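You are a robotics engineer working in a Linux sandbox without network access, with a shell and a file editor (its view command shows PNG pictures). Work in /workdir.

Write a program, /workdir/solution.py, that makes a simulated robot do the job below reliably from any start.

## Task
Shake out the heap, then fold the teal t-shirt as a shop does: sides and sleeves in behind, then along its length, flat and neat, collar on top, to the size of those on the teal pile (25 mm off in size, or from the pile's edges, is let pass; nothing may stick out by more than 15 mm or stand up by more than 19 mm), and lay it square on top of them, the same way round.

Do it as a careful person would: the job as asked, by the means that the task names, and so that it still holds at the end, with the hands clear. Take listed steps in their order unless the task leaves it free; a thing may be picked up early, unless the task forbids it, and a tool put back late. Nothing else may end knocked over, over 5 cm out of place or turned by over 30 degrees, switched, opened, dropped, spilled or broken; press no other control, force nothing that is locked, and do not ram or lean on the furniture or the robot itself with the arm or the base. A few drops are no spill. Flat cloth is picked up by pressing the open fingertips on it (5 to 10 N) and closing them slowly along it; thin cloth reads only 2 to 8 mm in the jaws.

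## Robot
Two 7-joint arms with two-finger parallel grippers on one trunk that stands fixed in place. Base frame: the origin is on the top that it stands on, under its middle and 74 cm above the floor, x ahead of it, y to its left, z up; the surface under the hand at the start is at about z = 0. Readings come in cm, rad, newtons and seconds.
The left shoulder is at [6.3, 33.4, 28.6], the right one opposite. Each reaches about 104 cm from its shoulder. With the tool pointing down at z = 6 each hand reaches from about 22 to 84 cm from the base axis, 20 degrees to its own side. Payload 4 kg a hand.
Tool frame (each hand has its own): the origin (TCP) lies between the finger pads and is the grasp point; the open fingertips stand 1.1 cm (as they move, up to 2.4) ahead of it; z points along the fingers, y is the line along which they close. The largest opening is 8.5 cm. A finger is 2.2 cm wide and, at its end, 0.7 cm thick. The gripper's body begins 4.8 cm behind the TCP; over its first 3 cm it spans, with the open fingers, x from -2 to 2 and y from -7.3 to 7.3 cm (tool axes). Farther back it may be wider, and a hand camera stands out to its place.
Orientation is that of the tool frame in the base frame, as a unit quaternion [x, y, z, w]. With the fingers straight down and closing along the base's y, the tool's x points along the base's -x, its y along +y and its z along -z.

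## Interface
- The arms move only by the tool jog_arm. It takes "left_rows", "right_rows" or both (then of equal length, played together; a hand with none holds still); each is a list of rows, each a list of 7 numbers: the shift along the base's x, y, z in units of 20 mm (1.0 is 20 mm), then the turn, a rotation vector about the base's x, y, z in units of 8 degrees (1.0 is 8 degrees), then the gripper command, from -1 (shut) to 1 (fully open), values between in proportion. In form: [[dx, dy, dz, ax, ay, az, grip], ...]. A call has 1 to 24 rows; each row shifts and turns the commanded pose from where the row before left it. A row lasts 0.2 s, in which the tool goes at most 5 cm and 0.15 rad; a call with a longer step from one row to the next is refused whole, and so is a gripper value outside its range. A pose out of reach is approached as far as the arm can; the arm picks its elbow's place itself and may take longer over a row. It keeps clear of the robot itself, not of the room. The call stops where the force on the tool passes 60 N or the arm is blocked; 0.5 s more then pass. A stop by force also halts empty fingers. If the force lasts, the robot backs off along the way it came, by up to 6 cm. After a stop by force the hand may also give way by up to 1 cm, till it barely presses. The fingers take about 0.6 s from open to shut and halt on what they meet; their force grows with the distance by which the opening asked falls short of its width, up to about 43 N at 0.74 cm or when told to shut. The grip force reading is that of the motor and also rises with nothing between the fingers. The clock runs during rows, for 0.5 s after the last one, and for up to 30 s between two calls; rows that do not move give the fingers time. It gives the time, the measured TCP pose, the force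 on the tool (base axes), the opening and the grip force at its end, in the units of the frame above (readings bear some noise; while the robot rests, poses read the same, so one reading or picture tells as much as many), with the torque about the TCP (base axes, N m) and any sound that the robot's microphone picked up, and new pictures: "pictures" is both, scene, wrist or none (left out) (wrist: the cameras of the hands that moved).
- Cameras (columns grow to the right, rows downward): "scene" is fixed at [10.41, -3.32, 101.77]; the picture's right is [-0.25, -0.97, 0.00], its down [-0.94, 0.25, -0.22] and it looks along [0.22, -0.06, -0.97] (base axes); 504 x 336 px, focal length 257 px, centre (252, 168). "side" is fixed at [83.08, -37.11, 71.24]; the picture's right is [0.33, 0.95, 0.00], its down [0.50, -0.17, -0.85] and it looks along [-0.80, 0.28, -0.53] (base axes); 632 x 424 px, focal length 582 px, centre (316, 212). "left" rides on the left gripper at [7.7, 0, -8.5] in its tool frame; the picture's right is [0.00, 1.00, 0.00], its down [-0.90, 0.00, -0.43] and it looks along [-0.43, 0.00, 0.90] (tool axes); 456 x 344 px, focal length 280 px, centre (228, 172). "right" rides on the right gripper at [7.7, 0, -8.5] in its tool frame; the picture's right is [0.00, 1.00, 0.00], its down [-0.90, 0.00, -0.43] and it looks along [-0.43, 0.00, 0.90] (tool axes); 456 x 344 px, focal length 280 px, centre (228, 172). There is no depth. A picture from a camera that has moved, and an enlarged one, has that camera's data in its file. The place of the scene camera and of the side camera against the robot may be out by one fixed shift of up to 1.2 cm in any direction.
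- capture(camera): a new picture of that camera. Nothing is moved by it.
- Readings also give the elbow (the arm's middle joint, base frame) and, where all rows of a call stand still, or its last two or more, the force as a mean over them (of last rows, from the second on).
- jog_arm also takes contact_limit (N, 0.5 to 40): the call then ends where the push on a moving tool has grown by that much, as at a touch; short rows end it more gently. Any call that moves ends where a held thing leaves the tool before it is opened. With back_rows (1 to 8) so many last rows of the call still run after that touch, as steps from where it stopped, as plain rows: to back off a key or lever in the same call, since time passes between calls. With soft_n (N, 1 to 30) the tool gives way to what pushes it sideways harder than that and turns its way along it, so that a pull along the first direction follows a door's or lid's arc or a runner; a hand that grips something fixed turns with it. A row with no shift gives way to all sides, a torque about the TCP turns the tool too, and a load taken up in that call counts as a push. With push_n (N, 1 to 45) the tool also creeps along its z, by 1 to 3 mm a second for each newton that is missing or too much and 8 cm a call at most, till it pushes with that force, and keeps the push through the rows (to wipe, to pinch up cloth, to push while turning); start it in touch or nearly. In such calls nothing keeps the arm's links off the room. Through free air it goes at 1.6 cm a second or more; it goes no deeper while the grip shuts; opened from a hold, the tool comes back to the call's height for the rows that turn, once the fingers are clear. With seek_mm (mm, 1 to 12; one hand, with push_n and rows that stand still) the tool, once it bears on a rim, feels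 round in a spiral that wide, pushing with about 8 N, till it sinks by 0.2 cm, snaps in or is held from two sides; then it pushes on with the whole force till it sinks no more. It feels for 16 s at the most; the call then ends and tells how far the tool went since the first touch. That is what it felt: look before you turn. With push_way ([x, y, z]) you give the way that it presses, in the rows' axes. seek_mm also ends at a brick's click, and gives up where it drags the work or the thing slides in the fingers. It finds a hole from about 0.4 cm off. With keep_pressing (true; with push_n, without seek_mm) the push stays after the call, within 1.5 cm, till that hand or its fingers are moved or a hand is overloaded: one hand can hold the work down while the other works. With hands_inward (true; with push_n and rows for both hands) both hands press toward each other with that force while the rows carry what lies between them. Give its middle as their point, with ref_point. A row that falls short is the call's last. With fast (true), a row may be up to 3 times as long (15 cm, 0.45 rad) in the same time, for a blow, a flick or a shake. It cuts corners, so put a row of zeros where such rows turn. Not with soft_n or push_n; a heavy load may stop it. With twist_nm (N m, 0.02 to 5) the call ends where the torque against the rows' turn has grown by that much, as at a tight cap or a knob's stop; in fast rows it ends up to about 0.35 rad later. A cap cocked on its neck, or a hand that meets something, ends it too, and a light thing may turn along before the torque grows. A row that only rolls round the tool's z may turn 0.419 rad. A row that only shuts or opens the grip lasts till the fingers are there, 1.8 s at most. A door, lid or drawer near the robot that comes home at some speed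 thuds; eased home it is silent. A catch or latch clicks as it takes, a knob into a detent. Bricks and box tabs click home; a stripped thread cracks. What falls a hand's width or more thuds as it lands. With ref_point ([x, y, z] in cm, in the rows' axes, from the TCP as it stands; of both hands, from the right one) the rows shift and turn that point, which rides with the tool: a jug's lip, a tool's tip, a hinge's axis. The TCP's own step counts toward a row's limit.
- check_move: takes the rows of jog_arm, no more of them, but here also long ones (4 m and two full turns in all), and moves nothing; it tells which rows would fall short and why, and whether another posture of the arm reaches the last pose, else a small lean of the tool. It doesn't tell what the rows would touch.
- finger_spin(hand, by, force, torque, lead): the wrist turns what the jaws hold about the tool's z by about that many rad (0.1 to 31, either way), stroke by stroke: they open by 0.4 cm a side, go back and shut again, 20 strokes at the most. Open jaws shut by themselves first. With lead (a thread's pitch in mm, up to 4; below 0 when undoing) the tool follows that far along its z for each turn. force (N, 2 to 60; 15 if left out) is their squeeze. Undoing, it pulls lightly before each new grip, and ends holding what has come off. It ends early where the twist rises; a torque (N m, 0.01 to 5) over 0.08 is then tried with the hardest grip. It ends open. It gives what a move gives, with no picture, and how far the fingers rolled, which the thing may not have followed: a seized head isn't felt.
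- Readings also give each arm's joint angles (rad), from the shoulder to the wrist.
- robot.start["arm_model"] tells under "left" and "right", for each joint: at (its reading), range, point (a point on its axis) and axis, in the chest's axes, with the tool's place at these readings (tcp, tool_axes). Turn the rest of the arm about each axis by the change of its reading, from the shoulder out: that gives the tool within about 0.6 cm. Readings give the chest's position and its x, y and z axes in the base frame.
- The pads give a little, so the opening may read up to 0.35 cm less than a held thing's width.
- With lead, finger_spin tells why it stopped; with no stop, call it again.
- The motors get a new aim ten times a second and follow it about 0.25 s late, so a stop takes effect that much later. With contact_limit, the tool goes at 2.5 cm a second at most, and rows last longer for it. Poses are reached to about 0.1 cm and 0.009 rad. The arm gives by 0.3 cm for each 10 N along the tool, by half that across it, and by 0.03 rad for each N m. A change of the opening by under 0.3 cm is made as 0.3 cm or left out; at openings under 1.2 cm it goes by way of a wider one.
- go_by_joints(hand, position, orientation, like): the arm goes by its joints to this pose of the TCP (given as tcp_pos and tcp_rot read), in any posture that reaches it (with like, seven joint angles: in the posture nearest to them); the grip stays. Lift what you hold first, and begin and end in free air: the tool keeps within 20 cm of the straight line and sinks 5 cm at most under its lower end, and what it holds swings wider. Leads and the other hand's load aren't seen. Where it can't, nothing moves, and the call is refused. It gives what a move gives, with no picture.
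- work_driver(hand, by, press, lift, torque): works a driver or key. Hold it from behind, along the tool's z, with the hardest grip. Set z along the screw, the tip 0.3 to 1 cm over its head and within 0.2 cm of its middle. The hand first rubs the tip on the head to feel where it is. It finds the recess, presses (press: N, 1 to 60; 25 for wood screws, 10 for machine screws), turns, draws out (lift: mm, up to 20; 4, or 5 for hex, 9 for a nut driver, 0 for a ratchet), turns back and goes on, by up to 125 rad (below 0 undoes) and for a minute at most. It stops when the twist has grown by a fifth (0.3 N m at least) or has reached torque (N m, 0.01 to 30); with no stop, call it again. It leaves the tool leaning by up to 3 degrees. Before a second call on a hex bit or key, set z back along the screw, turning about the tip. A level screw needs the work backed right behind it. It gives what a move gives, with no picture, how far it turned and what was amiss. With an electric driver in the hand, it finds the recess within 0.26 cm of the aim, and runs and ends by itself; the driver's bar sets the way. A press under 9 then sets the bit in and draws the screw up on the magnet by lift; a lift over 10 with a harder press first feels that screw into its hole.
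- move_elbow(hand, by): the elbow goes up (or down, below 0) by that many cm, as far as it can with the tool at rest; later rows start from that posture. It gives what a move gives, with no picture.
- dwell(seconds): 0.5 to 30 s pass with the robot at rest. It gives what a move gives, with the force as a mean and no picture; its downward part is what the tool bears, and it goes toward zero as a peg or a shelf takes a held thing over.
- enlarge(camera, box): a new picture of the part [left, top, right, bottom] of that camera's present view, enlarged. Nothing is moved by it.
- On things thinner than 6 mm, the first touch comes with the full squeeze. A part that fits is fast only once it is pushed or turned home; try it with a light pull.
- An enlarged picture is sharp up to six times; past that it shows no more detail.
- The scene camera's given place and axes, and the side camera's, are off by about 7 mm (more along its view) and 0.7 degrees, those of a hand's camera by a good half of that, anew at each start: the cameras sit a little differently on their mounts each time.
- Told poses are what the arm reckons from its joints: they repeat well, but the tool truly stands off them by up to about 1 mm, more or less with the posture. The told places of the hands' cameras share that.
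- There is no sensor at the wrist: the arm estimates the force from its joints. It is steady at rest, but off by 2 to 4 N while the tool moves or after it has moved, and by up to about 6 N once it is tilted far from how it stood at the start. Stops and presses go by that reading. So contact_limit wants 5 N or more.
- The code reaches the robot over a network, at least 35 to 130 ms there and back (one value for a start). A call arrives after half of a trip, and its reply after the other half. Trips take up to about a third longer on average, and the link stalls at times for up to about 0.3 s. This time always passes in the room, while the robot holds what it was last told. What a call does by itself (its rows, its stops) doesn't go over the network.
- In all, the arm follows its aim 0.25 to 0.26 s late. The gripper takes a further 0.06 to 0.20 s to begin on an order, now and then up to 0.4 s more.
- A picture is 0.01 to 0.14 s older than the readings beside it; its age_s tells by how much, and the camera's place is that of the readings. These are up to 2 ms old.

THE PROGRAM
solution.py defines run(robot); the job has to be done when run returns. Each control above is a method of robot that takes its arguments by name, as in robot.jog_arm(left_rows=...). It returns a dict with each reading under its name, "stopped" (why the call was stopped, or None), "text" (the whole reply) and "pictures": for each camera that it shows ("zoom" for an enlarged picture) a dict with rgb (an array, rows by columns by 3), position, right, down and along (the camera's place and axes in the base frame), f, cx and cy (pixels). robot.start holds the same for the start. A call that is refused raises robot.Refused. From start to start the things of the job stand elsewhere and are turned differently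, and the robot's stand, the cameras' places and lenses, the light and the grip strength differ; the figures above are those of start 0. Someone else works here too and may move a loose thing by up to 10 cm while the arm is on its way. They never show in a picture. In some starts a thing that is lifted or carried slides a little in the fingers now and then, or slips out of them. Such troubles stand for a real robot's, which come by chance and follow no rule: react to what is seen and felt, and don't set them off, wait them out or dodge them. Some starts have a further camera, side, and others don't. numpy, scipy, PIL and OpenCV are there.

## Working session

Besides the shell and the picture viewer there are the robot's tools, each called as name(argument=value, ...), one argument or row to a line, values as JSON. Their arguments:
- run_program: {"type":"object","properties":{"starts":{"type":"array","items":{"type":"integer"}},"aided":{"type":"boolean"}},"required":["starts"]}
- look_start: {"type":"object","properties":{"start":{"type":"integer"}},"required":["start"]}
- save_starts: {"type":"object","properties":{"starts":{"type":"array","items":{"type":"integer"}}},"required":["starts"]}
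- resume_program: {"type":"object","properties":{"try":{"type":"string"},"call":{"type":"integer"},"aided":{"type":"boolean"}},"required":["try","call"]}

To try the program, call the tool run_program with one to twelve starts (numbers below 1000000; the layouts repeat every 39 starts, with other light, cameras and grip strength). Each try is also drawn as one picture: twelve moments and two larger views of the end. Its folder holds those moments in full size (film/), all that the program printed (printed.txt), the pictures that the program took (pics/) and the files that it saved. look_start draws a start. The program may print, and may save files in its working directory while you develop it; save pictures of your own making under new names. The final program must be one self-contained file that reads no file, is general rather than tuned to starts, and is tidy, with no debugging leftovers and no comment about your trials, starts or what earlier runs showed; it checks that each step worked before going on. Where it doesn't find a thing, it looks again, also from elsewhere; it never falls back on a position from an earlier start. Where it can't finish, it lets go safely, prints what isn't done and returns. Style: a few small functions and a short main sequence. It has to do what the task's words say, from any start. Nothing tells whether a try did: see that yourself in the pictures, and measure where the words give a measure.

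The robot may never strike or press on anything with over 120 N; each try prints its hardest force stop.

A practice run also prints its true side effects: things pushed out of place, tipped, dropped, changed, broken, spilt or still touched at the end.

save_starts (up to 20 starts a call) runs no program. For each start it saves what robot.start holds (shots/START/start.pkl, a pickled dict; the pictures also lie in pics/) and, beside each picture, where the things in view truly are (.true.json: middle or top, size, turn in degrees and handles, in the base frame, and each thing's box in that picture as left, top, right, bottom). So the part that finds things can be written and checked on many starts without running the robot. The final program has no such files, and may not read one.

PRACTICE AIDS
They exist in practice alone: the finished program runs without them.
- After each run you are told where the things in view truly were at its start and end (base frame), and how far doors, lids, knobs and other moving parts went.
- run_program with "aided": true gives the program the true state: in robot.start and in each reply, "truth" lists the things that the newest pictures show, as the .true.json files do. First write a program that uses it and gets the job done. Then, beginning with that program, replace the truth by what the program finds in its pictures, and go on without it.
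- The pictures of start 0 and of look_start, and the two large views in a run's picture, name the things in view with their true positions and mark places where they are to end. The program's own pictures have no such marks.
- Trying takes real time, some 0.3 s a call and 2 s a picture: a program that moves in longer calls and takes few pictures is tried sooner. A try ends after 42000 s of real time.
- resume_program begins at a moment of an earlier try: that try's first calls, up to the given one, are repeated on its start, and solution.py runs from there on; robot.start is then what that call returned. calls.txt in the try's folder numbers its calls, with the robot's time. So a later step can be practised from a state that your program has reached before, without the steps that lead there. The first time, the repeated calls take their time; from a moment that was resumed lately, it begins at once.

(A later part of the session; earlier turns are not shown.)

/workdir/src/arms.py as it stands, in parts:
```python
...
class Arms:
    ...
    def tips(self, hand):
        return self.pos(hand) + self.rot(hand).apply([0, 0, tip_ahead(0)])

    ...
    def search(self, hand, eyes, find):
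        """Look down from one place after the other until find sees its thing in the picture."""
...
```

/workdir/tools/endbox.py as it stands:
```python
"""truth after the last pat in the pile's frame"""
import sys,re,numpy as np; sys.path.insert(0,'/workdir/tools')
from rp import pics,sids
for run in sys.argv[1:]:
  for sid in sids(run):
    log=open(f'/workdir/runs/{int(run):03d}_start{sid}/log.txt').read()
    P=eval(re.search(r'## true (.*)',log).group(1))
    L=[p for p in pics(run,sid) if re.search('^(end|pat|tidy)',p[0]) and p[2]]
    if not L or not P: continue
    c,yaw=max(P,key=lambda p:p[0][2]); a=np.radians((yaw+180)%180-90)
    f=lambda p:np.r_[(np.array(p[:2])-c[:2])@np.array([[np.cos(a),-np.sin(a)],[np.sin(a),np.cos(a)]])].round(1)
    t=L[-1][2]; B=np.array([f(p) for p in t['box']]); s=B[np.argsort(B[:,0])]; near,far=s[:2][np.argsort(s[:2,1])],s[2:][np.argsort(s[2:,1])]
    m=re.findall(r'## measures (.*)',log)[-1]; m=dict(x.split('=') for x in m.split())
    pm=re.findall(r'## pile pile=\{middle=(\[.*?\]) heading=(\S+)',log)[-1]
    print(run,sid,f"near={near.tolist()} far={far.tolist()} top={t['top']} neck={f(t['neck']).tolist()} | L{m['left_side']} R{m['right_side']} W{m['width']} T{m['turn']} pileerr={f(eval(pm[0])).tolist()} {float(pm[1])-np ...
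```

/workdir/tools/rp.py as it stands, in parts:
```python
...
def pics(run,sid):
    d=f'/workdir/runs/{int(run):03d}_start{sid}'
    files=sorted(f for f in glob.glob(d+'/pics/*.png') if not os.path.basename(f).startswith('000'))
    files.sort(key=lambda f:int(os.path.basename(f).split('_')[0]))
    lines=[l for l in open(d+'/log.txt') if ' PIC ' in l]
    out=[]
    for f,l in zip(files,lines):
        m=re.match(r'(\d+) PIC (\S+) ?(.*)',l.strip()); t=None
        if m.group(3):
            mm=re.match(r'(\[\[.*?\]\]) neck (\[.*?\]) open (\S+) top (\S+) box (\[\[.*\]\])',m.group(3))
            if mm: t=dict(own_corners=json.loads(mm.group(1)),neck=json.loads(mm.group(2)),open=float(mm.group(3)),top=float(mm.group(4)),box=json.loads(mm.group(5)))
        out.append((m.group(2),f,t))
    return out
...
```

```bash
cd /workdir; sed -i "s/    for f,l in zip(files,lines):/    for f,l in zip(files or [None]*len(lines),lines):/" tools/rp.py; sed -i "s/    out=\[\]\$/    out=[]\n    if len(files)<len(lines)-3: files=[]/" tools/rp.py; python tools/endbox.py 023 022
cat > tools/diag.py <<'E'
"""every diagonal lay: the fit against the truth"""
import re,glob,json,numpy as np
for f in sorted(glob.glob('/workdir/runs/0*/log.txt')):
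    L=open(f).read().splitlines()
    for i,l in enumerate(L):
        m=re.match(r'## diagonal neck=(\[.*?\]) heading=(\S+) score=(\S+) yellow=(\S+) off=(\[.*?\])',l)
        if not m: continue
        p=[x for x in L[:i] if ' PIC ' in x][-1]; mm=re.search(r'(\[\[.*?\]\]) neck (\[.*?\])',p)
        if not mm: continue
        C=np.array(json.loads(mm.group(1))); N=np.array(json.loads(mm.group(2)))
        hand=np.array(json.loads(re.search(r'\| (\[.*?\])',[x for x in L[:i] if ' t=' in x][-1]).group(1)))
        d=np.linalg.norm(C-hand,axis=1); k=d.argmin(); tips=[x for x in L[:i] if x.startswith('## tip')]
        off=np.array(json.loads(m.group(5))); ok=float(m.group(3))>.58 and float(m.group(2))>127 and np.linalg.norm(off-[-13,4,0])<11
        print(f.split('/')[-2],'held',k,f'{d[k]:.1f}','other',C[:,1].argmin(),'len',tips[-1].split('length=')[-1],'neckerr',(np.array(json.loads(m.group(1)))-N)[:2].round(1),'h',m.group(2),'s',m.group(3),'y',m.group(4),'off',off[:2],'OK' if ok else '--', 'sleeve',C[3-k][:2].tolist())
E
python tools/diag.py
```

```text
023 195 near=[[-15.8, -12.5], [-16.1, 13.1]] far=[[16.1, -12.4], [16.6, 12.0]] top=7.4 neck=[-16.7, -0.4] | L-0.2 R-0.4 W-1.2 T-1.79 pileerr=[-0.2, -0.1] -0.0
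023 202 near=[[-17.0, -13.0], [-15.6, 14.9]] far=[[17.3, -13.8], [19.2, 12.2]] top=7.3 neck=[-17.5, 2.6] | L0.62 R1.02 W1.04 T-6.97 pileerr=[0.6, 0.3] 0.0
023 203 near=[[-15.5, -12.0], [-14.5, 15.5]] far=[[17.8, -12.9], [17.8, 12.9]] top=7.0 neck=[-16.1, 2.2] | L0.85 R0.05 W0.6 T-1.21 pileerr=[0.1, 0.4] -1.0
023 204 near=[[-14.5, -14.1], [-15.7, 13.4]] far=[[18.0, -13.2], [17.4, 13.9]] top=7.0 neck=[-16.6, -1.7] | L0.06 R1.66 W1.11 T0.48 pileerr=[0.4, 0.4] 0.8
023 208 near=[[-15.9, -13.5], [-15.8, 14.4]] far=[[17.2, -12.2], [17.4, 13.5]] top=7.3 neck=[-17.1, 1.0] | L0.38 R1.08 W0.86 T-4.69 pileerr=[0.4, 0.6] -0.0
023 211 near=[[-14.1, -15.0], [-15.7, 14.2]] far=[[17.1, -13.4], [18.6, 13.7]] top=7.1 neck=[-17.3, -0.1] | L2.35 R0.65 W2.1 T-2.3 pileerr=[-0.7, -0.3] -1.0
023 214 near=[[-16.8, -12.4], [-14.9, 16.1]] far=[[17.4, -12.2], [17.1, 13.7]] top=7.1 neck=[-17.4, 0.7] | L1.46 R-0.24 W0.63 T-2.17 pileerr=[0.2, 0.8] 1.0
023 217 near=[[-15.7, -12.9], [-16.0, 14.2]] far=[[17.6, -12.4], [16.2, 13.5]] top=7.3 neck=[-17.0, -0.6] | L-0.35 R1.55 W0.6 T1.71 pileerr=[0.0, -0.1] -0.0
023 225 near=[[-16.0, -14.6], [-17.1, 14.5]] far=[[15.8, -13.5], [16.6, 13.5]] top=7.7 neck=[-18.0, 1.0] | L1.17 R1.87 W2.13 T-1.66 pileerr=[0.5, 0.7] 0.9
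022 158 near=[[-15.0, -11.2], [-12.9, 16.3]] far=[[17.9, -14.2], [19.1, 11.5]] top=6.9 neck=[-15.0, 0.9] | L2.71 R-0.19 W1.61 T-3.18 pileerr=[0.8, -0.1] 0.1
022 159 near=[[-15.5, -8.6], [-11.9, 15.5]] far=[[18.5, -14.2], [19.2, 11.8]] top=7.4 neck=[-14.3, -0.6] | L2.53 R-0.07 W1.25 T-1.9 pileerr=[0.8, -0.3] -0.1
022 162 near=[[-16.3, -10.6], [-13.4, 15.7]] far=[[17.5, -13.4], [20.3, 11.9]] top=7.3 neck=[-16.3, 1.7] | L2.65 R-0.85 W1.5 T-6.05 pileerr=[-0.1, 0.0] -1.0
022 163 near=[[-14.9, -12.3], [-13.5, 15.2]] far=[[19.8, -13.7], [20.0, 11.8]] top=7.2 neck=[-16.0, 0.5] | L0.79 R2.39 W2.87 T-2.52 pileerr=[0.3, 0.2] -0.4
022 164 near=[[-15.0, -13.8], [-14.9, 14.2]] far=[[18.7, -12.2], [19.3, 13.7]] top=7.2 neck=[-15.6, -0.6] | L3.54 R0.34 W3.28 T-1.08 pileerr=[0.2, 1.0] 0.2
022 166 near=[[-14.6, -11.9], [-13.5, 12.8]] far=[[17.0, -16.3], [19.2, 10.6]] top=7.0 neck=[-15.1, -0.9] | L-0.53 R1.07 W-0.66 T-2.4 pileerr=[1.0, -0.5] -1.4
022 169 near=[[-14.2, -15.3], [-15.8, 10.7]] far=[[20.5, -12.9], [18.5, 12.7]] top=7.1 neck=[-16.1, -2.6] | L-0.14 R3.56 W2.52 T4.2 pileerr=[0.4, 0.3] -1.4
022 177 near=[[-12.6, -15.9], [-15.2, 8.1]] far=[[21.2, -13.4], [16.3, 11.9]] top=7.1 neck=[-14.5, -5.7] | L-1.11 R4.09 W2.09 T7.34 pileerr=[0.8, -0.2] -0.1
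022 178 near=[[-16.0, -13.5], [-15.2, 11.7]] far=[[19.2, -13.9], [17.3, 12.9]] top=7.0 neck=[-16.5, -2.6] | L-0.5 R2.3 W1.2 T1.39 pileerr=[0.8, 0.1] -0.0
022 182 near=[[-13.1, -13.5], [-15.6, 14.8]] far=[[18.6, -12.2], [18.6, 13.1]] top=6.9 neck=[-16.8, 1.4] | L2.05 R-0.85 W0.9 T0.55 pileerr=[-0.2, 0.2] 1.0
022 186 near=[[-13.8, -14.3], [-16.1, 12.8]] far=[[20.0, -13.4], [18.0, 14.7]] top=7.1 neck=[-15.6, -1.2] | L1.23 R1.63 W2.26 T4.11 pileerr=[0.2, 0.6] 0.7
022 193 near=[[-14.6, -11.5], [-14.6, 15.7]] far=[[17.6, -13.4], [18.0, 13.0]] top=7.2 neck=[-16.6, 1.2] | L0.97 R0.47 W0.53 T-0.41 pileerr=[0.1, -0.1] 0.2
019_start41 held 0 2.8 other 2 len 74.91 neckerr [0.1 0.4] h 135.13 s 0.82 y 9.0 off [-13.1   4.9] OK sleeve [54.8, -9.3]
019_start42 held 0 2.5 other 2 len 75.32 neckerr [-3.   0.6] h 135.43 s 0.72 y 24.3 off [-13.8   4.9] OK sleeve [54.5, -9.6]
019_start49 held 0 1.8 other 2 len 75.22 neckerr [ 1.1 -0.7] h 133.71 s 0.76 y 10.89 off [-11.5   3.5] OK sleeve [52.5, -30.0]
019_start49 held 0 3.2 other 2 len 72.32 neckerr [11.4 12.5] h 125.2 s 0.65 y 0.0 off [-12.1  17.4] -- sleeve [21.3, -29.8]
019_start50 held 0 1.7 other 2 len 71.66 neckerr [ 1.  -1.8] h 132.87 s 0.73 y 36.63 off [-11.8   7.6] OK sleeve [54.9, -24.9]
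019_start53 held 0 2.0 other 2 len 75.18 neckerr [0.  0.3] h 135.06 s 0.67 y 15.03 off [-12.6   4.2] OK sleeve [54.1, -24.3]
019_start57 held 0 2.6 other 2 len 75.92 neckerr [1.  1.6] h 136.02 s 0.79 y 8.55 off [-12.9   5.1] OK sleeve [54.1, -26.9]
019_start58 held 0 3.0 other 2 len 75.54 neckerr [-1.1 -0.6] h 143.53 s 0.77 y 44.28 off [-15.3   2.6] OK sleeve [53.8, -3.8]
019_start58 held 0 2.8 other 2 len 74.55 neckerr [3.4 3.6] h 120.29 s 0.77 y 0.0 off [-14.7  16.9] -- sleeve [22.5, -5.1]
019_start61 held 0 2.1 other 2 len 74.57 neckerr [-0.8  0.6] h 134.65 s 0.73 y 25.2 off [-12.9   6.4] OK sleeve [52.0, -26.1]
019_start65 held 0 1.0 other 2 len 76.43 neckerr [-0.6  0. ] h 132.31 s 0.72 y 31.77 off [-11.3   6.4] OK sleeve [54.1, -8.6]
019_start66 held 0 2.7 other 2 len 74.42 neckerr [-1.   0.1] h 134.22 s 0.8 y 10.44 off [-12.8   5.6] OK sleeve [51.8, -26.4]
019_start72 held 0 3.0 other 2 len 71.17 neckerr [0.2 0.3] h 134.08 s 0.78 y 31.59 off [-13.1   4.8] OK sleeve [52.5, -19.3]
019_start74 held 0 3.1 other 2 len 75.0 neckerr [0.3 0.7] h 133.66 s 0.78 y 11.7 off [-13.4   6.7] OK sleeve [53.7, -21.8]
020_start101 held 0 2.7 other 2 len 75.1 neckerr [0.7 0. ] h 135.54 s 0.8 y 7.74 off [-12.8   5.1] OK sleeve [54.3, -25.9]
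020_start101 held 1 14.3 other 3 len 75.3 neckerr [6.2 8.8] h 119.06 s 0.83 y 6.48 off [-6.6 18.8] -- sleeve [29.0, -44.1]
020_start101 held 1 15.5 other 3 len 74.93 neckerr [-0.9  9.3] h 112.9 s 0.82 y 18.18 off [-4.3 16.9] -- sleeve [32.7, -52.5]
020_start101 held 1 15.7 other 3 len 74.84 neckerr [1.7 9.3] h 112.09 s 0.78 y 0.0 off [-3.5 17.1] -- sleeve [32.9, -54.6]
020_start101 held 3 19.6 other 1 len 71.87 neckerr [-21.1 -55.8] h 96.73 s 0.58 y 0.0 off [-1.1  5.5] -- sleeve [27.2, -58.9]
020_start101 held 3 21.6 other 1 len 74.4 neckerr [-12.1 -54.2] h 99.2 s 0.73 y 0.0 off [1.6 5.3] -- sleeve [33.2, -59.3]
020_start101 held 3 22.2 other 1 len 74.59 neckerr [-14.  -54.8] h 100.26 s 0.69 y 0.0 off [-0.9  4.6] -- sleeve [32.3, -60.3]
020_start103 held 0 2.9 other 2 len 74.18 neckerr [-0.1  0.4] h 131.93 s 0.76 y 3.15 off [-11.6   6.8] OK sleeve [54.1, -12.5]
020_start103 held 1 19.5 other 3 len 70.97 neckerr [-4.4  3.3] h 109.57 s 0.77 y 0.0 off [ 3.2 17.6] -- sleeve [35.5, -22.9]
020_start103 held 1 22.1 other 3 len 72.76 neckerr [4.1 0. ] h 151.5 s 0.63 y 0.0 off [-41.7  -6.8] -- sleeve [32.7, -36.6]
020_start103 held 1 22.5 other 3 len 74.31 neckerr [11.2  1.3] h 162.34 s 0.61 y 0.0 off [-47.2 -16.5] -- sleeve [30.4, -39.2]
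020_start103 held 3 17.3 other 1 len 69.31 neckerr [ -7.3 -55.6] h 92.8 s 0.69 y 0.0 off [14.5  5.1] -- sleeve [40.5, -44.7]
020_start103 held 3 17.4 other 1 len 74.23 neckerr [-13.6 -39. ] h 103.32 s 0.55 y 0.0 off [-2.2 24.3] -- sleeve [29.2, -48.4]
020_start103 held 3 19.9 other 1 len 74.9 neckerr [ -5.8 -52. ] h 133.08 s 0.66 y 0.0 off [-31.9   3.9] -- sleeve [29.3, -48.8]
020_start108 held 0 3.1 other 2 len 75.81 neckerr [0.8 0.3] h 134.07 s 0.79 y 12.69 off [-13.6   5.9] OK sleeve [52.9, -16.7]
020_start108 held 1 13.0 other 3 len 74.31 neckerr [ 6.  12.5] h 118.2 s 0.78 y 0.0 off [-8.4 20.4] -- sleeve [30.3, -36.8]
020_start108 held 1 15.3 other 3 len 74.46 neckerr [4.  2.6] h 150.12 s 0.64 y 0.0 off [-43.7  -7.7] -- sleeve [33.3, -41.5]
020_start108 held 1 16.8 other 3 len 75.3 neckerr [9.3 2.1] h 163.39 s 0.65 y 0.0 off [-46.6 -20. ] -- sleeve [37.7, -41.8]
020_start108 held 2 12.9 other 1 len 62.92 neckerr [ 26.2 -53.1] h 173.36 s 0.56 y 0.0 off [-36.1 -27.8] -- sleeve [29.9, -46.6]
020_start108 held 2 21.5 other 0 len 74.86 neckerr [ -6.3 -57.3] h 92.71 s 0.78 y 0.0 off [12.1  3.3] -- sleeve [34.3, -53.0]
020_start108 held 2 21.5 other 0 len 75.51 neckerr [ -8.1 -57.7] h 93.35 s 0.77 y 0.0 off [10.3  3.2] -- sleeve [33.1, -53.0]
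020_start78 held 0 2.0 other 2 len 74.9 neckerr [0.  0.7] h 133.75 s 0.78 y 6.84 off [-16.    5.1] OK sleeve [47.8, -24.1]
020_start78 held 1 18.7 other 3 len 72.82 neckerr [-6.1  6.5] h 116.74 s 0.74 y 0.0 off [-9.1 16.4] -- sleeve [28.0, -32.9]
020_start78 held 1 18.9 other 3 len 73.73 neckerr [18.1  5.9] h 180.35 s 0.64 y 0.99 off [-48.2 -31.4] -- sleeve [25.5, -46.1]
020_start78 held 1 18.9 other 3 len 75.01 neckerr [17.9  4.4] h 175.84 s 0.66 y 0.0 off [-47.3 -29.1] -- sleeve [24.9, -49.9]
020_start78 held 3 21.4 other 1 len 70.02 neckerr [-16.9 -27.6] h 90.09 s 0.59 y 0.0 off [ 3.7 30.8] -- sleeve [18.4, -44.5]
020_start78 held 2 22.0 other 1 len 74.51 neckerr [-12.6 -53.7] h 101.04 s 0.72 y 0.0 off [-3.6  7.7] -- sleeve [21.3, -56.1]
020_start78 held 2 21.8 other 1 len 74.91 neckerr [-11.3 -55.5] h 105.31 s 0.68 y 0.0 off [-7.1  5.9] -- sleeve [21.1, -56.9]
020_start80 held 0 2.1 other 2 len 75.76 neckerr [0.5 0.7] h 135.03 s 0.75 y 10.44 off [-13.   4.] OK sleeve [54.3, -10.8]
020_start80 held 1 12.4 other 3 len 72.7 neckerr [7.  9.9] h 117.07 s 0.8 y 33.66 off [-3. 20.] -- sleeve [35.4, -19.1]
020_start80 held 1 13.1 other 3 len 74.8 neckerr [ -0.2 -13.9] h 143.89 s 0.6 y 0.0 off [-38.5 -15.9] -- sleeve [30.4, -30.2]
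020_start80 held 1 13.6 other 3 len 75.17 neckerr [ -9.5 -14.9] h 155.71 s 0.59 y 0.0 off [-38.6 -13.8] -- sleeve [30.7, -30.1]
020_start84 held 0 3.1 other 2 len 75.02 neckerr [-1.9  0.5] h 134.71 s 0.77 y 16.47 off [-14.2   5.6] OK sleeve [53.6, -9.8]
020_start84 held 1 13.5 other 3 len 76.72 neckerr [ 4.1 10.8] h 119.32 s 0.8 y 19.62 off [-8.1 20. ] -- sleeve [33.8, -26.4]
020_start84 held 1 14.3 other 3 len 73.96 neckerr [-0.5  9.2] h 114.26 s 0.82 y 0.0 off [-6.8 17.7] -- sleeve [32.6, -34.9]
020_start84 held 1 14.5 other 3 len 67.0 neckerr [-8.4  7.7] h 111.67 s 0.83 y 0.0 off [-6.2 17.7] -- sleeve [33.3, -32.8]
020_start84 held 3 13.8 other 0 len 64.99 neckerr [-22.4 -52.3] h 93.16 s 0.58 y 0.0 off [-0.   7.6] -- sleeve [24.1, -37.5]
020_start84 held 3 19.7 other 1 len 73.12 neckerr [ -9.7 -51.2] h 94.47 s 0.81 y 0.0 off [8.3 6.6] -- sleeve [35.3, -41.0]
020_start84 held 3 20.2 other 1 len 73.65 neckerr [ -8.1 -51.4] h 95.49 s 0.77 y 0.0 off [8.3 6.3] -- sleeve [36.4, -41.1]
020_start84 held 1 15.0 other 3 len 64.37 neckerr [0.4 1.7] h 112.26 s 0.77 y 0.0 off [-8.7 16.6] -- sleeve [19.7, -20.0]
020_start84 held 1 16.3 other 2 len 73.78 neckerr [-18.5 -18.3] h 114.12 s 0.62 y 0.0 off [-12.7  -5.9] -- sleeve [44.0, -34.8]
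020_start84 held 1 16.9 other 2 len 74.3 neckerr [ 3.5 -0.3] h 165.72 s 0.64 y 0.0 off [-45.2 -21. ] -- sleeve [44.3, -35.2]
020_start85 held 0 2.3 other 2 len 75.63 neckerr [0.1 0.4] h 134.28 s 0.83 y 6.21 off [-12.6   5.8] OK sleeve [54.5, -15.3]
020_start85 held 1 14.7 other 3 len 74.87 neckerr [10.5 12.2] h 117.29 s 0.82 y 0.0 off [-3.3 19.9] -- sleeve [31.4, -34.5]
020_start85 held 1 16.1 other 3 len 75.27 neckerr [6.2 9.5] h 108.89 s 0.81 y 0.0 off [-0.8 16. ] -- sleeve [32.9, -41.0]
020_start85 held 1 16.1 other 3 len 75.29 neckerr [5.8 9.7] h 108.18 s 0.79 y 0.0 off [-0.2 16.2] -- sleeve [33.5, -40.9]
020_start85 held 3 19.1 other 1 len 69.5 neckerr [-15.3 -52.5] h 100.18 s 0.74 y 0.0 off [-2.5  8.3] -- sleeve [31.8, -44.4]
020_start85 held 3 19.4 other 1 len 72.28 neckerr [-12.2 -54.9] h 102.7 s 0.83 y 0.0 off [-1.6  6.5] -- sleeve [37.1, -43.9]
020_start85 held 3 19.4 other 1 len 73.32 neckerr [-13.5 -54.6] h 101.08 s 0.82 y 0.0 off [-1.2  6.3] -- sleeve [35.8, -44.6]
020_start86 held 0 3.1 other 2 len 66.17 neckerr [-1.7 -3.5] h 130.91 s 0.69 y 37.89 off [-9.2 10.8] OK sleeve [55.5, -8.5]
020_start86 held 1 5.7 other 3 len 76.94 neckerr [ 9.3 15. ] h 119.78 s 0.81 y 30.87 off [-5.5 20.7] -- sleeve [40.3, -28.9]
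020_start86 held 1 6.8 other 3 len 75.0 neckerr [ 3.4 11.8] h 113.3 s 0.78 y 0.0 off [-3.6 18.2] -- sleeve [35.7, -31.0]
020_start86 held 1 7.0 other 3 len 74.73 neckerr [-4.4 11.4] h 108.47 s 0.69 y 0.0 off [-2.4 18.1] -- sleeve [41.1, -29.4]
020_start86 held 3 14.6 other 1 len 76.1 neckerr [-11.7 -58.4] h 103.82 s 0.63 y 0.0 off [3.5 4.2] -- sleeve [51.7, -30.2]
020_start86 held 3 14.1 other 1 len 76.18 neckerr [ 25.6 -44.8] h 171.61 s 0.65 y 0.0 off [-30.3 -23.4] -- sleeve [41.8, -37.0]
020_start86 held 3 14.0 other 1 len 76.89 neckerr [ 25.7 -44.8] h 171.82 s 0.61 y 0.0 off [-29.1 -23. ] -- sleeve [41.9, -37.0]
020_start90 held 0 2.3 other 2 len 75.47 neckerr [ 0.3 -0.7] h 136.12 s 0.83 y 7.11 off [-16.5   6.2] OK sleeve [49.5, -12.9]
020_start91 held 0 2.7 other 2 len 72.06 neckerr [-0.1  1. ] h 136.65 s 0.82 y 25.74 off [-15.    6.3] OK sleeve [53.9, -21.9]
020_start97 held 0 6.3 other 2 len 73.74 neckerr [-0.2  0.5] h 133.92 s 0.77 y 10.17 off [-13.3   7.3] OK sleeve [50.9, -7.7]
020_start97 held 1 8.9 other 3 len 74.78 neckerr [13.6 20.3] h 117.38 s 0.68 y 4.23 off [-2.9 21.7] -- sleeve [38.9, -29.9]
020_start99 held 0 2.9 other 2 len 74.11 neckerr [-1.2  0. ] h 134.37 s 0.78 y 11.34 off [-13.8   5.3] OK sleeve [52.3, -26.6]
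020_start99 held 1 7.3 other 3 len 75.52 neckerr [ 6.9 15.5] h 120.2 s 0.78 y 0.0 off [-9.4 20.4] -- sleeve [32.5, -44.6]
020_start99 held 1 8.2 other 3 len 74.47 neckerr [ 8.2 13.2] h 115.91 s 0.77 y 0.0 off [-7.4 18. ] -- sleeve [29.9, -49.0]
020_start99 held 1 8.2 other 3 len 73.95 neckerr [ 5.7 10.5] h 115.4 s 0.73 y 0.0 off [-10.1  15.9] -- sleeve [33.1, -47.8]
020_start99 held 3 18.4 other 1 len 70.1 neckerr [-19.6 -54.6] h 86.23 s 0.79 y 0.0 off [8.  4.4] -- sleeve [33.0, -56.5]
020_start99 held 3 20.1 other 1 len 72.96 neckerr [ -8.7 -55.2] h 96.56 s 0.74 y 0.0 off [6.7 5.7] -- sleeve [37.2, -57.3]
020_start99 held 3 19.8 other 1 len 73.59 neckerr [-10.  -55.6] h 96.39 s 0.75 y 0.0 off [5.7 5. ] -- sleeve [36.3, -57.9]
022_start158 held 0 2.4 other 2 len 75.43 neckerr [0.  0.7] h 135.88 s 0.81 y 8.82 off [-14.3   5.1] OK sleeve [54.3, -8.9]
022_start159 held 0 2.0 other 2 len 75.94 neckerr [0.3 0.8] h 134.69 s 0.8 y 6.57 off [-14.2   5.9] OK sleeve [53.6, -9.9]
022_start162 held 0 3.0 other 2 len 72.02 neckerr [ 0.  -0.3] h 135.64 s 0.8 y 37.89 off [-14.9   4.4] OK sleeve [54.1, -9.5]
022_start163 held 0 2.8 other 2 len 72.3 neckerr [-0.3  0.9] h 134.52 s 0.81 y 9.45 off [-14.1   6.4] OK sleeve [54.4, -16.1]
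022_start164 held 0 3.3 other 2 len 70.75 neckerr [ 1.3 -0.2] h 138.14 s 0.65 y 33.48 off [-14.4   3.9] OK sleeve [54.4, -10.4]
022_start166 held 0 2.0 other 2 len 75.11 neckerr [0.1 0.5] h 134.69 s 0.72 y 25.02 off [-13.8   6.4] OK sleeve [50.9, -27.0]
022_start169 held 0 1.7 other 2 len 70.99 neckerr [-0.4  1.3] h 134.42 s 0.77 y 28.53 off [-14.6   7.6] OK sleeve [53.6, -22.9]
022_start177 held 0 3.0 other 2 len 74.88 neckerr [0.3 0.8] h 135.05 s 0.82 y 5.94 off [-14.    6.5] OK sleeve [51.9, -26.4]
022_start178 held 0 2.9 other 2 len 75.33 neckerr [0.8 0.2] h 135.24 s 0.8 y 13.05 off [-13.7   5.8] OK sleeve [51.8, -26.0]
022_start182 held 0 2.5 other 2 len 74.89 neckerr [0.3 1.3] h 134.36 s 0.84 y 10.8 off [-12.6   5.5] OK sleeve [55.3, -10.6]
022_start186 held 0 3.0 other 2 len 76.21 neckerr [-0.6  0.6] h 135.23 s 0.71 y 17.28 off [-13.1   5.9] OK sleeve [53.7, -15.9]
022_start193 held 0 3.2 other 2 len 75.2 neckerr [-0.2  0.4] h 133.78 s 0.82 y 21.06 off [-13.5   6.6] OK sleeve [50.4, -16.9]
023_start195 held 0 2.4 other 2 len 74.25 neckerr [0.6 0. ] h 134.45 s 0.74 y 6.39 off [-19.3   6.7] OK sleeve [44.8, -21.6]
023_start197 held 0 3.0 other 2 len 75.42 neckerr [0.1 0.3] h 134.26 s 0.77 y 6.57 off [-13.    5.7] OK sleeve [54.1, -9.3]
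023_start197 held 0 2.8 other 2 len 72.83 neckerr [ 0.2 18.6] h 114.96 s 0.68 y 2.61 off [-7.3 20.5] -- sleeve [43.4, -28.5]
023_start197 held 0 3.0 other 2 len 76.88 neckerr [-1.1 -0.5] h 150.11 s 0.68 y 0.0 off [-23.7  -5.8] -- sleeve [49.5, -9.1]
023_start197 held 2 4.8 other 0 len 67.52 neckerr [ 20.9 -36.7] h 182.22 s 0.69 y 0.0 off [-32.7 -22. ] -- sleeve [38.1, -32.0]
023_start197 held 2 4.7 other 0 len 76.83 neckerr [ 17.3 -46.1] h 169.95 s 0.61 y 0.0 off [-29.4 -20.5] -- sleeve [47.8, -28.6]
023_start201 held 0 1.8 other 2 len 76.5 neckerr [0.3 0. ] h 133.66 s 0.79 y 10.98 off [-13.2   5.5] OK sleeve [53.9, -9.5]
023_start201 held 1 1.8 other 3 len 72.11 neckerr [ 0.9 -0.3] h 115.99 s 0.73 y 0.0 off [-4.   3.6] -- sleeve [53.5, -23.4]
023_start201 held 1 1.8 other 3 len 79.2 neckerr [ 5.7 -0.2] h 158.76 s 0.61 y 0.0 off [-24.  -10.3] -- sleeve [52.7, -6.6]
023_start201 held 3 2.1 other 1 len 74.35 neckerr [-19.1 -57.2] h 92.83 s 0.58 y 27.0 off [5.1 4.1] -- sleeve [45.1, -31.8]
023_start201 held 3 2.0 other 1 len 79.12 neckerr [ -1.1 -41.7] h 149.71 s 0.61 y 29.25 off [-21.7  -4.4] -- sleeve [46.1, -29.0]
023_start202 held 0 2.7 other 2 len 75.77 neckerr [-0.6 -0.5] h 135.83 s 0.79 y 50.13 off [-14.7   5.2] OK sleeve [53.6, -14.2]
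023_start203 held 0 3.2 other 2 len 69.54 neckerr [ 0.9 -2.4] h 138.08 s 0.7 y 35.91 off [-13.9   5.2] OK sleeve [55.3, -9.8]
023_start204 held 0 2.7 other 2 len 74.07 neckerr [-0.4 -0.3] h 134.24 s 0.79 y 9.09 off [-12.8   5.5] OK sleeve [54.9, -20.9]
023_start208 held 0 2.0 other 2 len 72.53 neckerr [-0.9 -0.1] h 133.37 s 0.8 y 18.18 off [-13.7   7.9] OK sleeve [53.4, -22.0]
023_start211 held 0 3.7 other 2 len 74.33 neckerr [-0.7  0.8] h 132.4 s 0.72 y 48.69 off [-12.1   8.2] OK sleeve [54.0, -16.4]
023_start214 held 0 2.3 other 2 len 75.65 neckerr [-0.4  0.8] h 134.38 s 0.77 y 45.27 off [-13.8   6.4] OK sleeve [50.6, -7.2]
023_start217 held 0 2.9 other 2 len 74.64 neckerr [-0.7  0.5] h 130.69 s 0.76 y 9.27 off [-10.2   6. ] OK sleeve [52.1, -29.2]
023_start220 held 0 4.6 other 2 len 74.06 neckerr [1.2 0.5] h 135.45 s 0.68 y 9.63 off [-11.9   5.5] OK sleeve [54.7, -12.1]
023_start220 held 0 2.3 other 2 len 72.81 neckerr [-6.  -2.3] h 113.17 s 0.73 y 0.0 off [-8.2  2. ] -- sleeve [46.9, -30.5]
023_start220 held 0 2.2 other 2 len 78.48 neckerr [1.4 0.1] h 118.27 s 0.72 y 8.73 off [-4.5  4. ] -- sleeve [53.8, -24.9]
023_start220 held 2 3.2 other 0 len 73.0 neckerr [-11.8 -57.1] h 95.66 s 0.73 y 14.31 off [0.9 4.8] -- sleeve [43.2, -34.1]
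023_start220 held 2 3.0 other 0 len 77.19 neckerr [-12.6 -52.3] h 91.59 s 0.62 y 14.13 off [6.  6.1] -- sleeve [45.2, -33.4]
023_start225 held 0 2.3 other 2 len 75.9 neckerr [0.6 0.3] h 134.99 s 0.79 y 22.05 off [-14.1   6.1] OK sleeve [53.3, -15.7]
```

```bash
cd /workdir; for d in runs/01[0-9]_* runs/02*; do t=$(grep -h -i "trouble\|Not done" $d/printed.txt | head -3 | tr '\n' '|' | cut -c1-200); [ -n "$t" ] && echo "$(basename $d) $t"; done | grep -v "is off by" ; ls runs | cut -c1-3 | uniq -c | tr '\n' ' '
```

```text
012_start25 trouble the left hand holds no cloth|
012_start3 trouble stopped in row 24 (left hand): the held thing left the tool; the commanded pose is now the measured one|
012_start7 trouble the right hand holds no cloth|
012_start8 trouble stopped in row 6 (right hand): the held thing left the tool; the commanded pose is now the measured one|
014_start0 trouble the shirt does not lie flat|
014_start12 trouble the shirt does not lie flat|
014_start13 trouble the shirt does not lie flat|
014_start19 trouble the shirt does not lie flat|
014_start2 trouble the shirt does not lie flat|
014_start21 trouble the shirt does not lie flat|
014_start23 trouble the right hand holds no cloth|
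014_start25 trouble the shirt does not lie flat|
014_start30 trouble the shirt does not lie flat|
014_start6 trouble the shirt does not lie flat|
014_start7 trouble the shirt does not lie flat|
014_start8 trouble the shirt does not lie flat|
015_start19 trouble the left hand holds no cloth|
015_start2 trouble the right hand holds no cloth|
015_start21 trouble stopped in row 1 (left hand): the arm was blocked (arm near the other arm); the commanded pose is now the measured one|
015_start23 trouble the left hand holds no cloth|
015_start6 trouble the left hand holds no cloth|
016_start0 trouble stopped in row 3 (left hand): the held thing left the tool; the commanded pose is now the measured one|
016_start12 trouble stopped in row 3 (left hand): the held thing left the tool; the commanded pose is now the measured one|
016_start30 trouble stopped in row 3 (left hand): the held thing left the tool; the commanded pose is now the measured one|
016_start8 trouble stopped in row 3 (left hand): the held thing left the tool; the commanded pose is now the measured one|
017_start12 trouble the collar does not lie open|
017_start19 trouble the left hand did not get to its place|
017_start21 trouble stopped in row 7 (left hand): the held thing left the tool; the commanded pose is now the measured one|
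017_start8 trouble the collar does not lie open|
018_start19 trouble the left hand did not get to its place|
018_start2 trouble the left hand did not get to its place|
019_start41 trouble: a hand does not get to its place|Not done: a hand does not get to its place|
019_start42 trouble: a hand does not get to its place|Not done: a hand does not get to its place|
019_start49 trouble: the shirt does not lie front up|trouble: the shirt does not lie flat|Not done: the shirt does not lie flat|
019_start50 Not done: height|
019_start57 Not done: width, outline|
019_start58 trouble: the shirt does not lie front up|trouble: the fingers do not get hold of the cloth|Not done: the fingers do not get hold of the cloth|
019_start61 Not done: left side|
019_start65 Not done: left side|
019_start66 trouble: a hand does not get to its place|Not done: a hand does not get to its place|
019_start72 trouble: a hand does not get to its place|Not done: a hand does not get to its place|
020_start101 trouble: no sleeve lies open|trouble: no sleeve lies open|Not done: no sleeve lies open|
020_start103 trouble: no sleeve lies open|trouble: no sleeve lies open|Not done: no sleeve lies open|
020_start108 trouble: no sleeve lies open|trouble: the lowest tip was not caught|trouble: no sleeve lies open|
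020_start78 trouble: no sleeve lies open|trouble: no sleeve lies open|Not done: no sleeve lies open|
020_start80 trouble: the fingers do not get hold of the cloth|trouble: the fingers do not get hold of the cloth|trouble: the fingers do not get hold of the cloth|
020_start84 trouble: no sleeve lies open|trouble: no sleeve lies open|trouble: no sleeve lies open|
020_start85 trouble: the fingers do not get hold of the cloth|trouble: no sleeve lies open|trouble: no sleeve lies open|
020_start86 trouble: no sleeve lies open|trouble: no sleeve lies open|Not done: no sleeve lies open|
020_start90 trouble: the shirt does not lie flat|trouble: the cloth slipped from the fingers|trouble: the cloth slipped from the fingers|
020_start91 trouble: the fingers do not get hold of the cloth|trouble: the fingers do not get hold of the cloth|trouble: the fingers do not get hold of the cloth|
020_start97 trouble: the fingers do not get hold of the cloth|trouble: the fingers do not get hold of the cloth|trouble: the lowest tip was not caught|
020_start99 trouble: no sleeve lies open|trouble: no sleeve lies open|Not done: no sleeve lies open|
021_start154 trouble: the shirt does not lie front up 200.8|trouble: no sleeve lies open 349.1|trouble: no sleeve lies open 509.5|
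023_start197 trouble: a hand does not get to its place 282.8|trouble: no sleeve lies open 419.3|trouble: no sleeve lies open 570.1|
023_start201 trouble: it found no way there; nothing moved 232.1|trouble: no sleeve lies open 381.6|trouble: no sleeve lies open 552.1|
023_start220 trouble: it found no way there; nothing moved 248.9|trouble: no sleeve lies open 401.2|trouble: no sleeve lies open 550.4|
      1 004       3 005      12 006      12 007      12 008      12 009       1 010       1 011      12 012       1 013      12 014      12 015      12 016      12 017      12 018      12 019      12 020      12 021      12 022      12 023 
```

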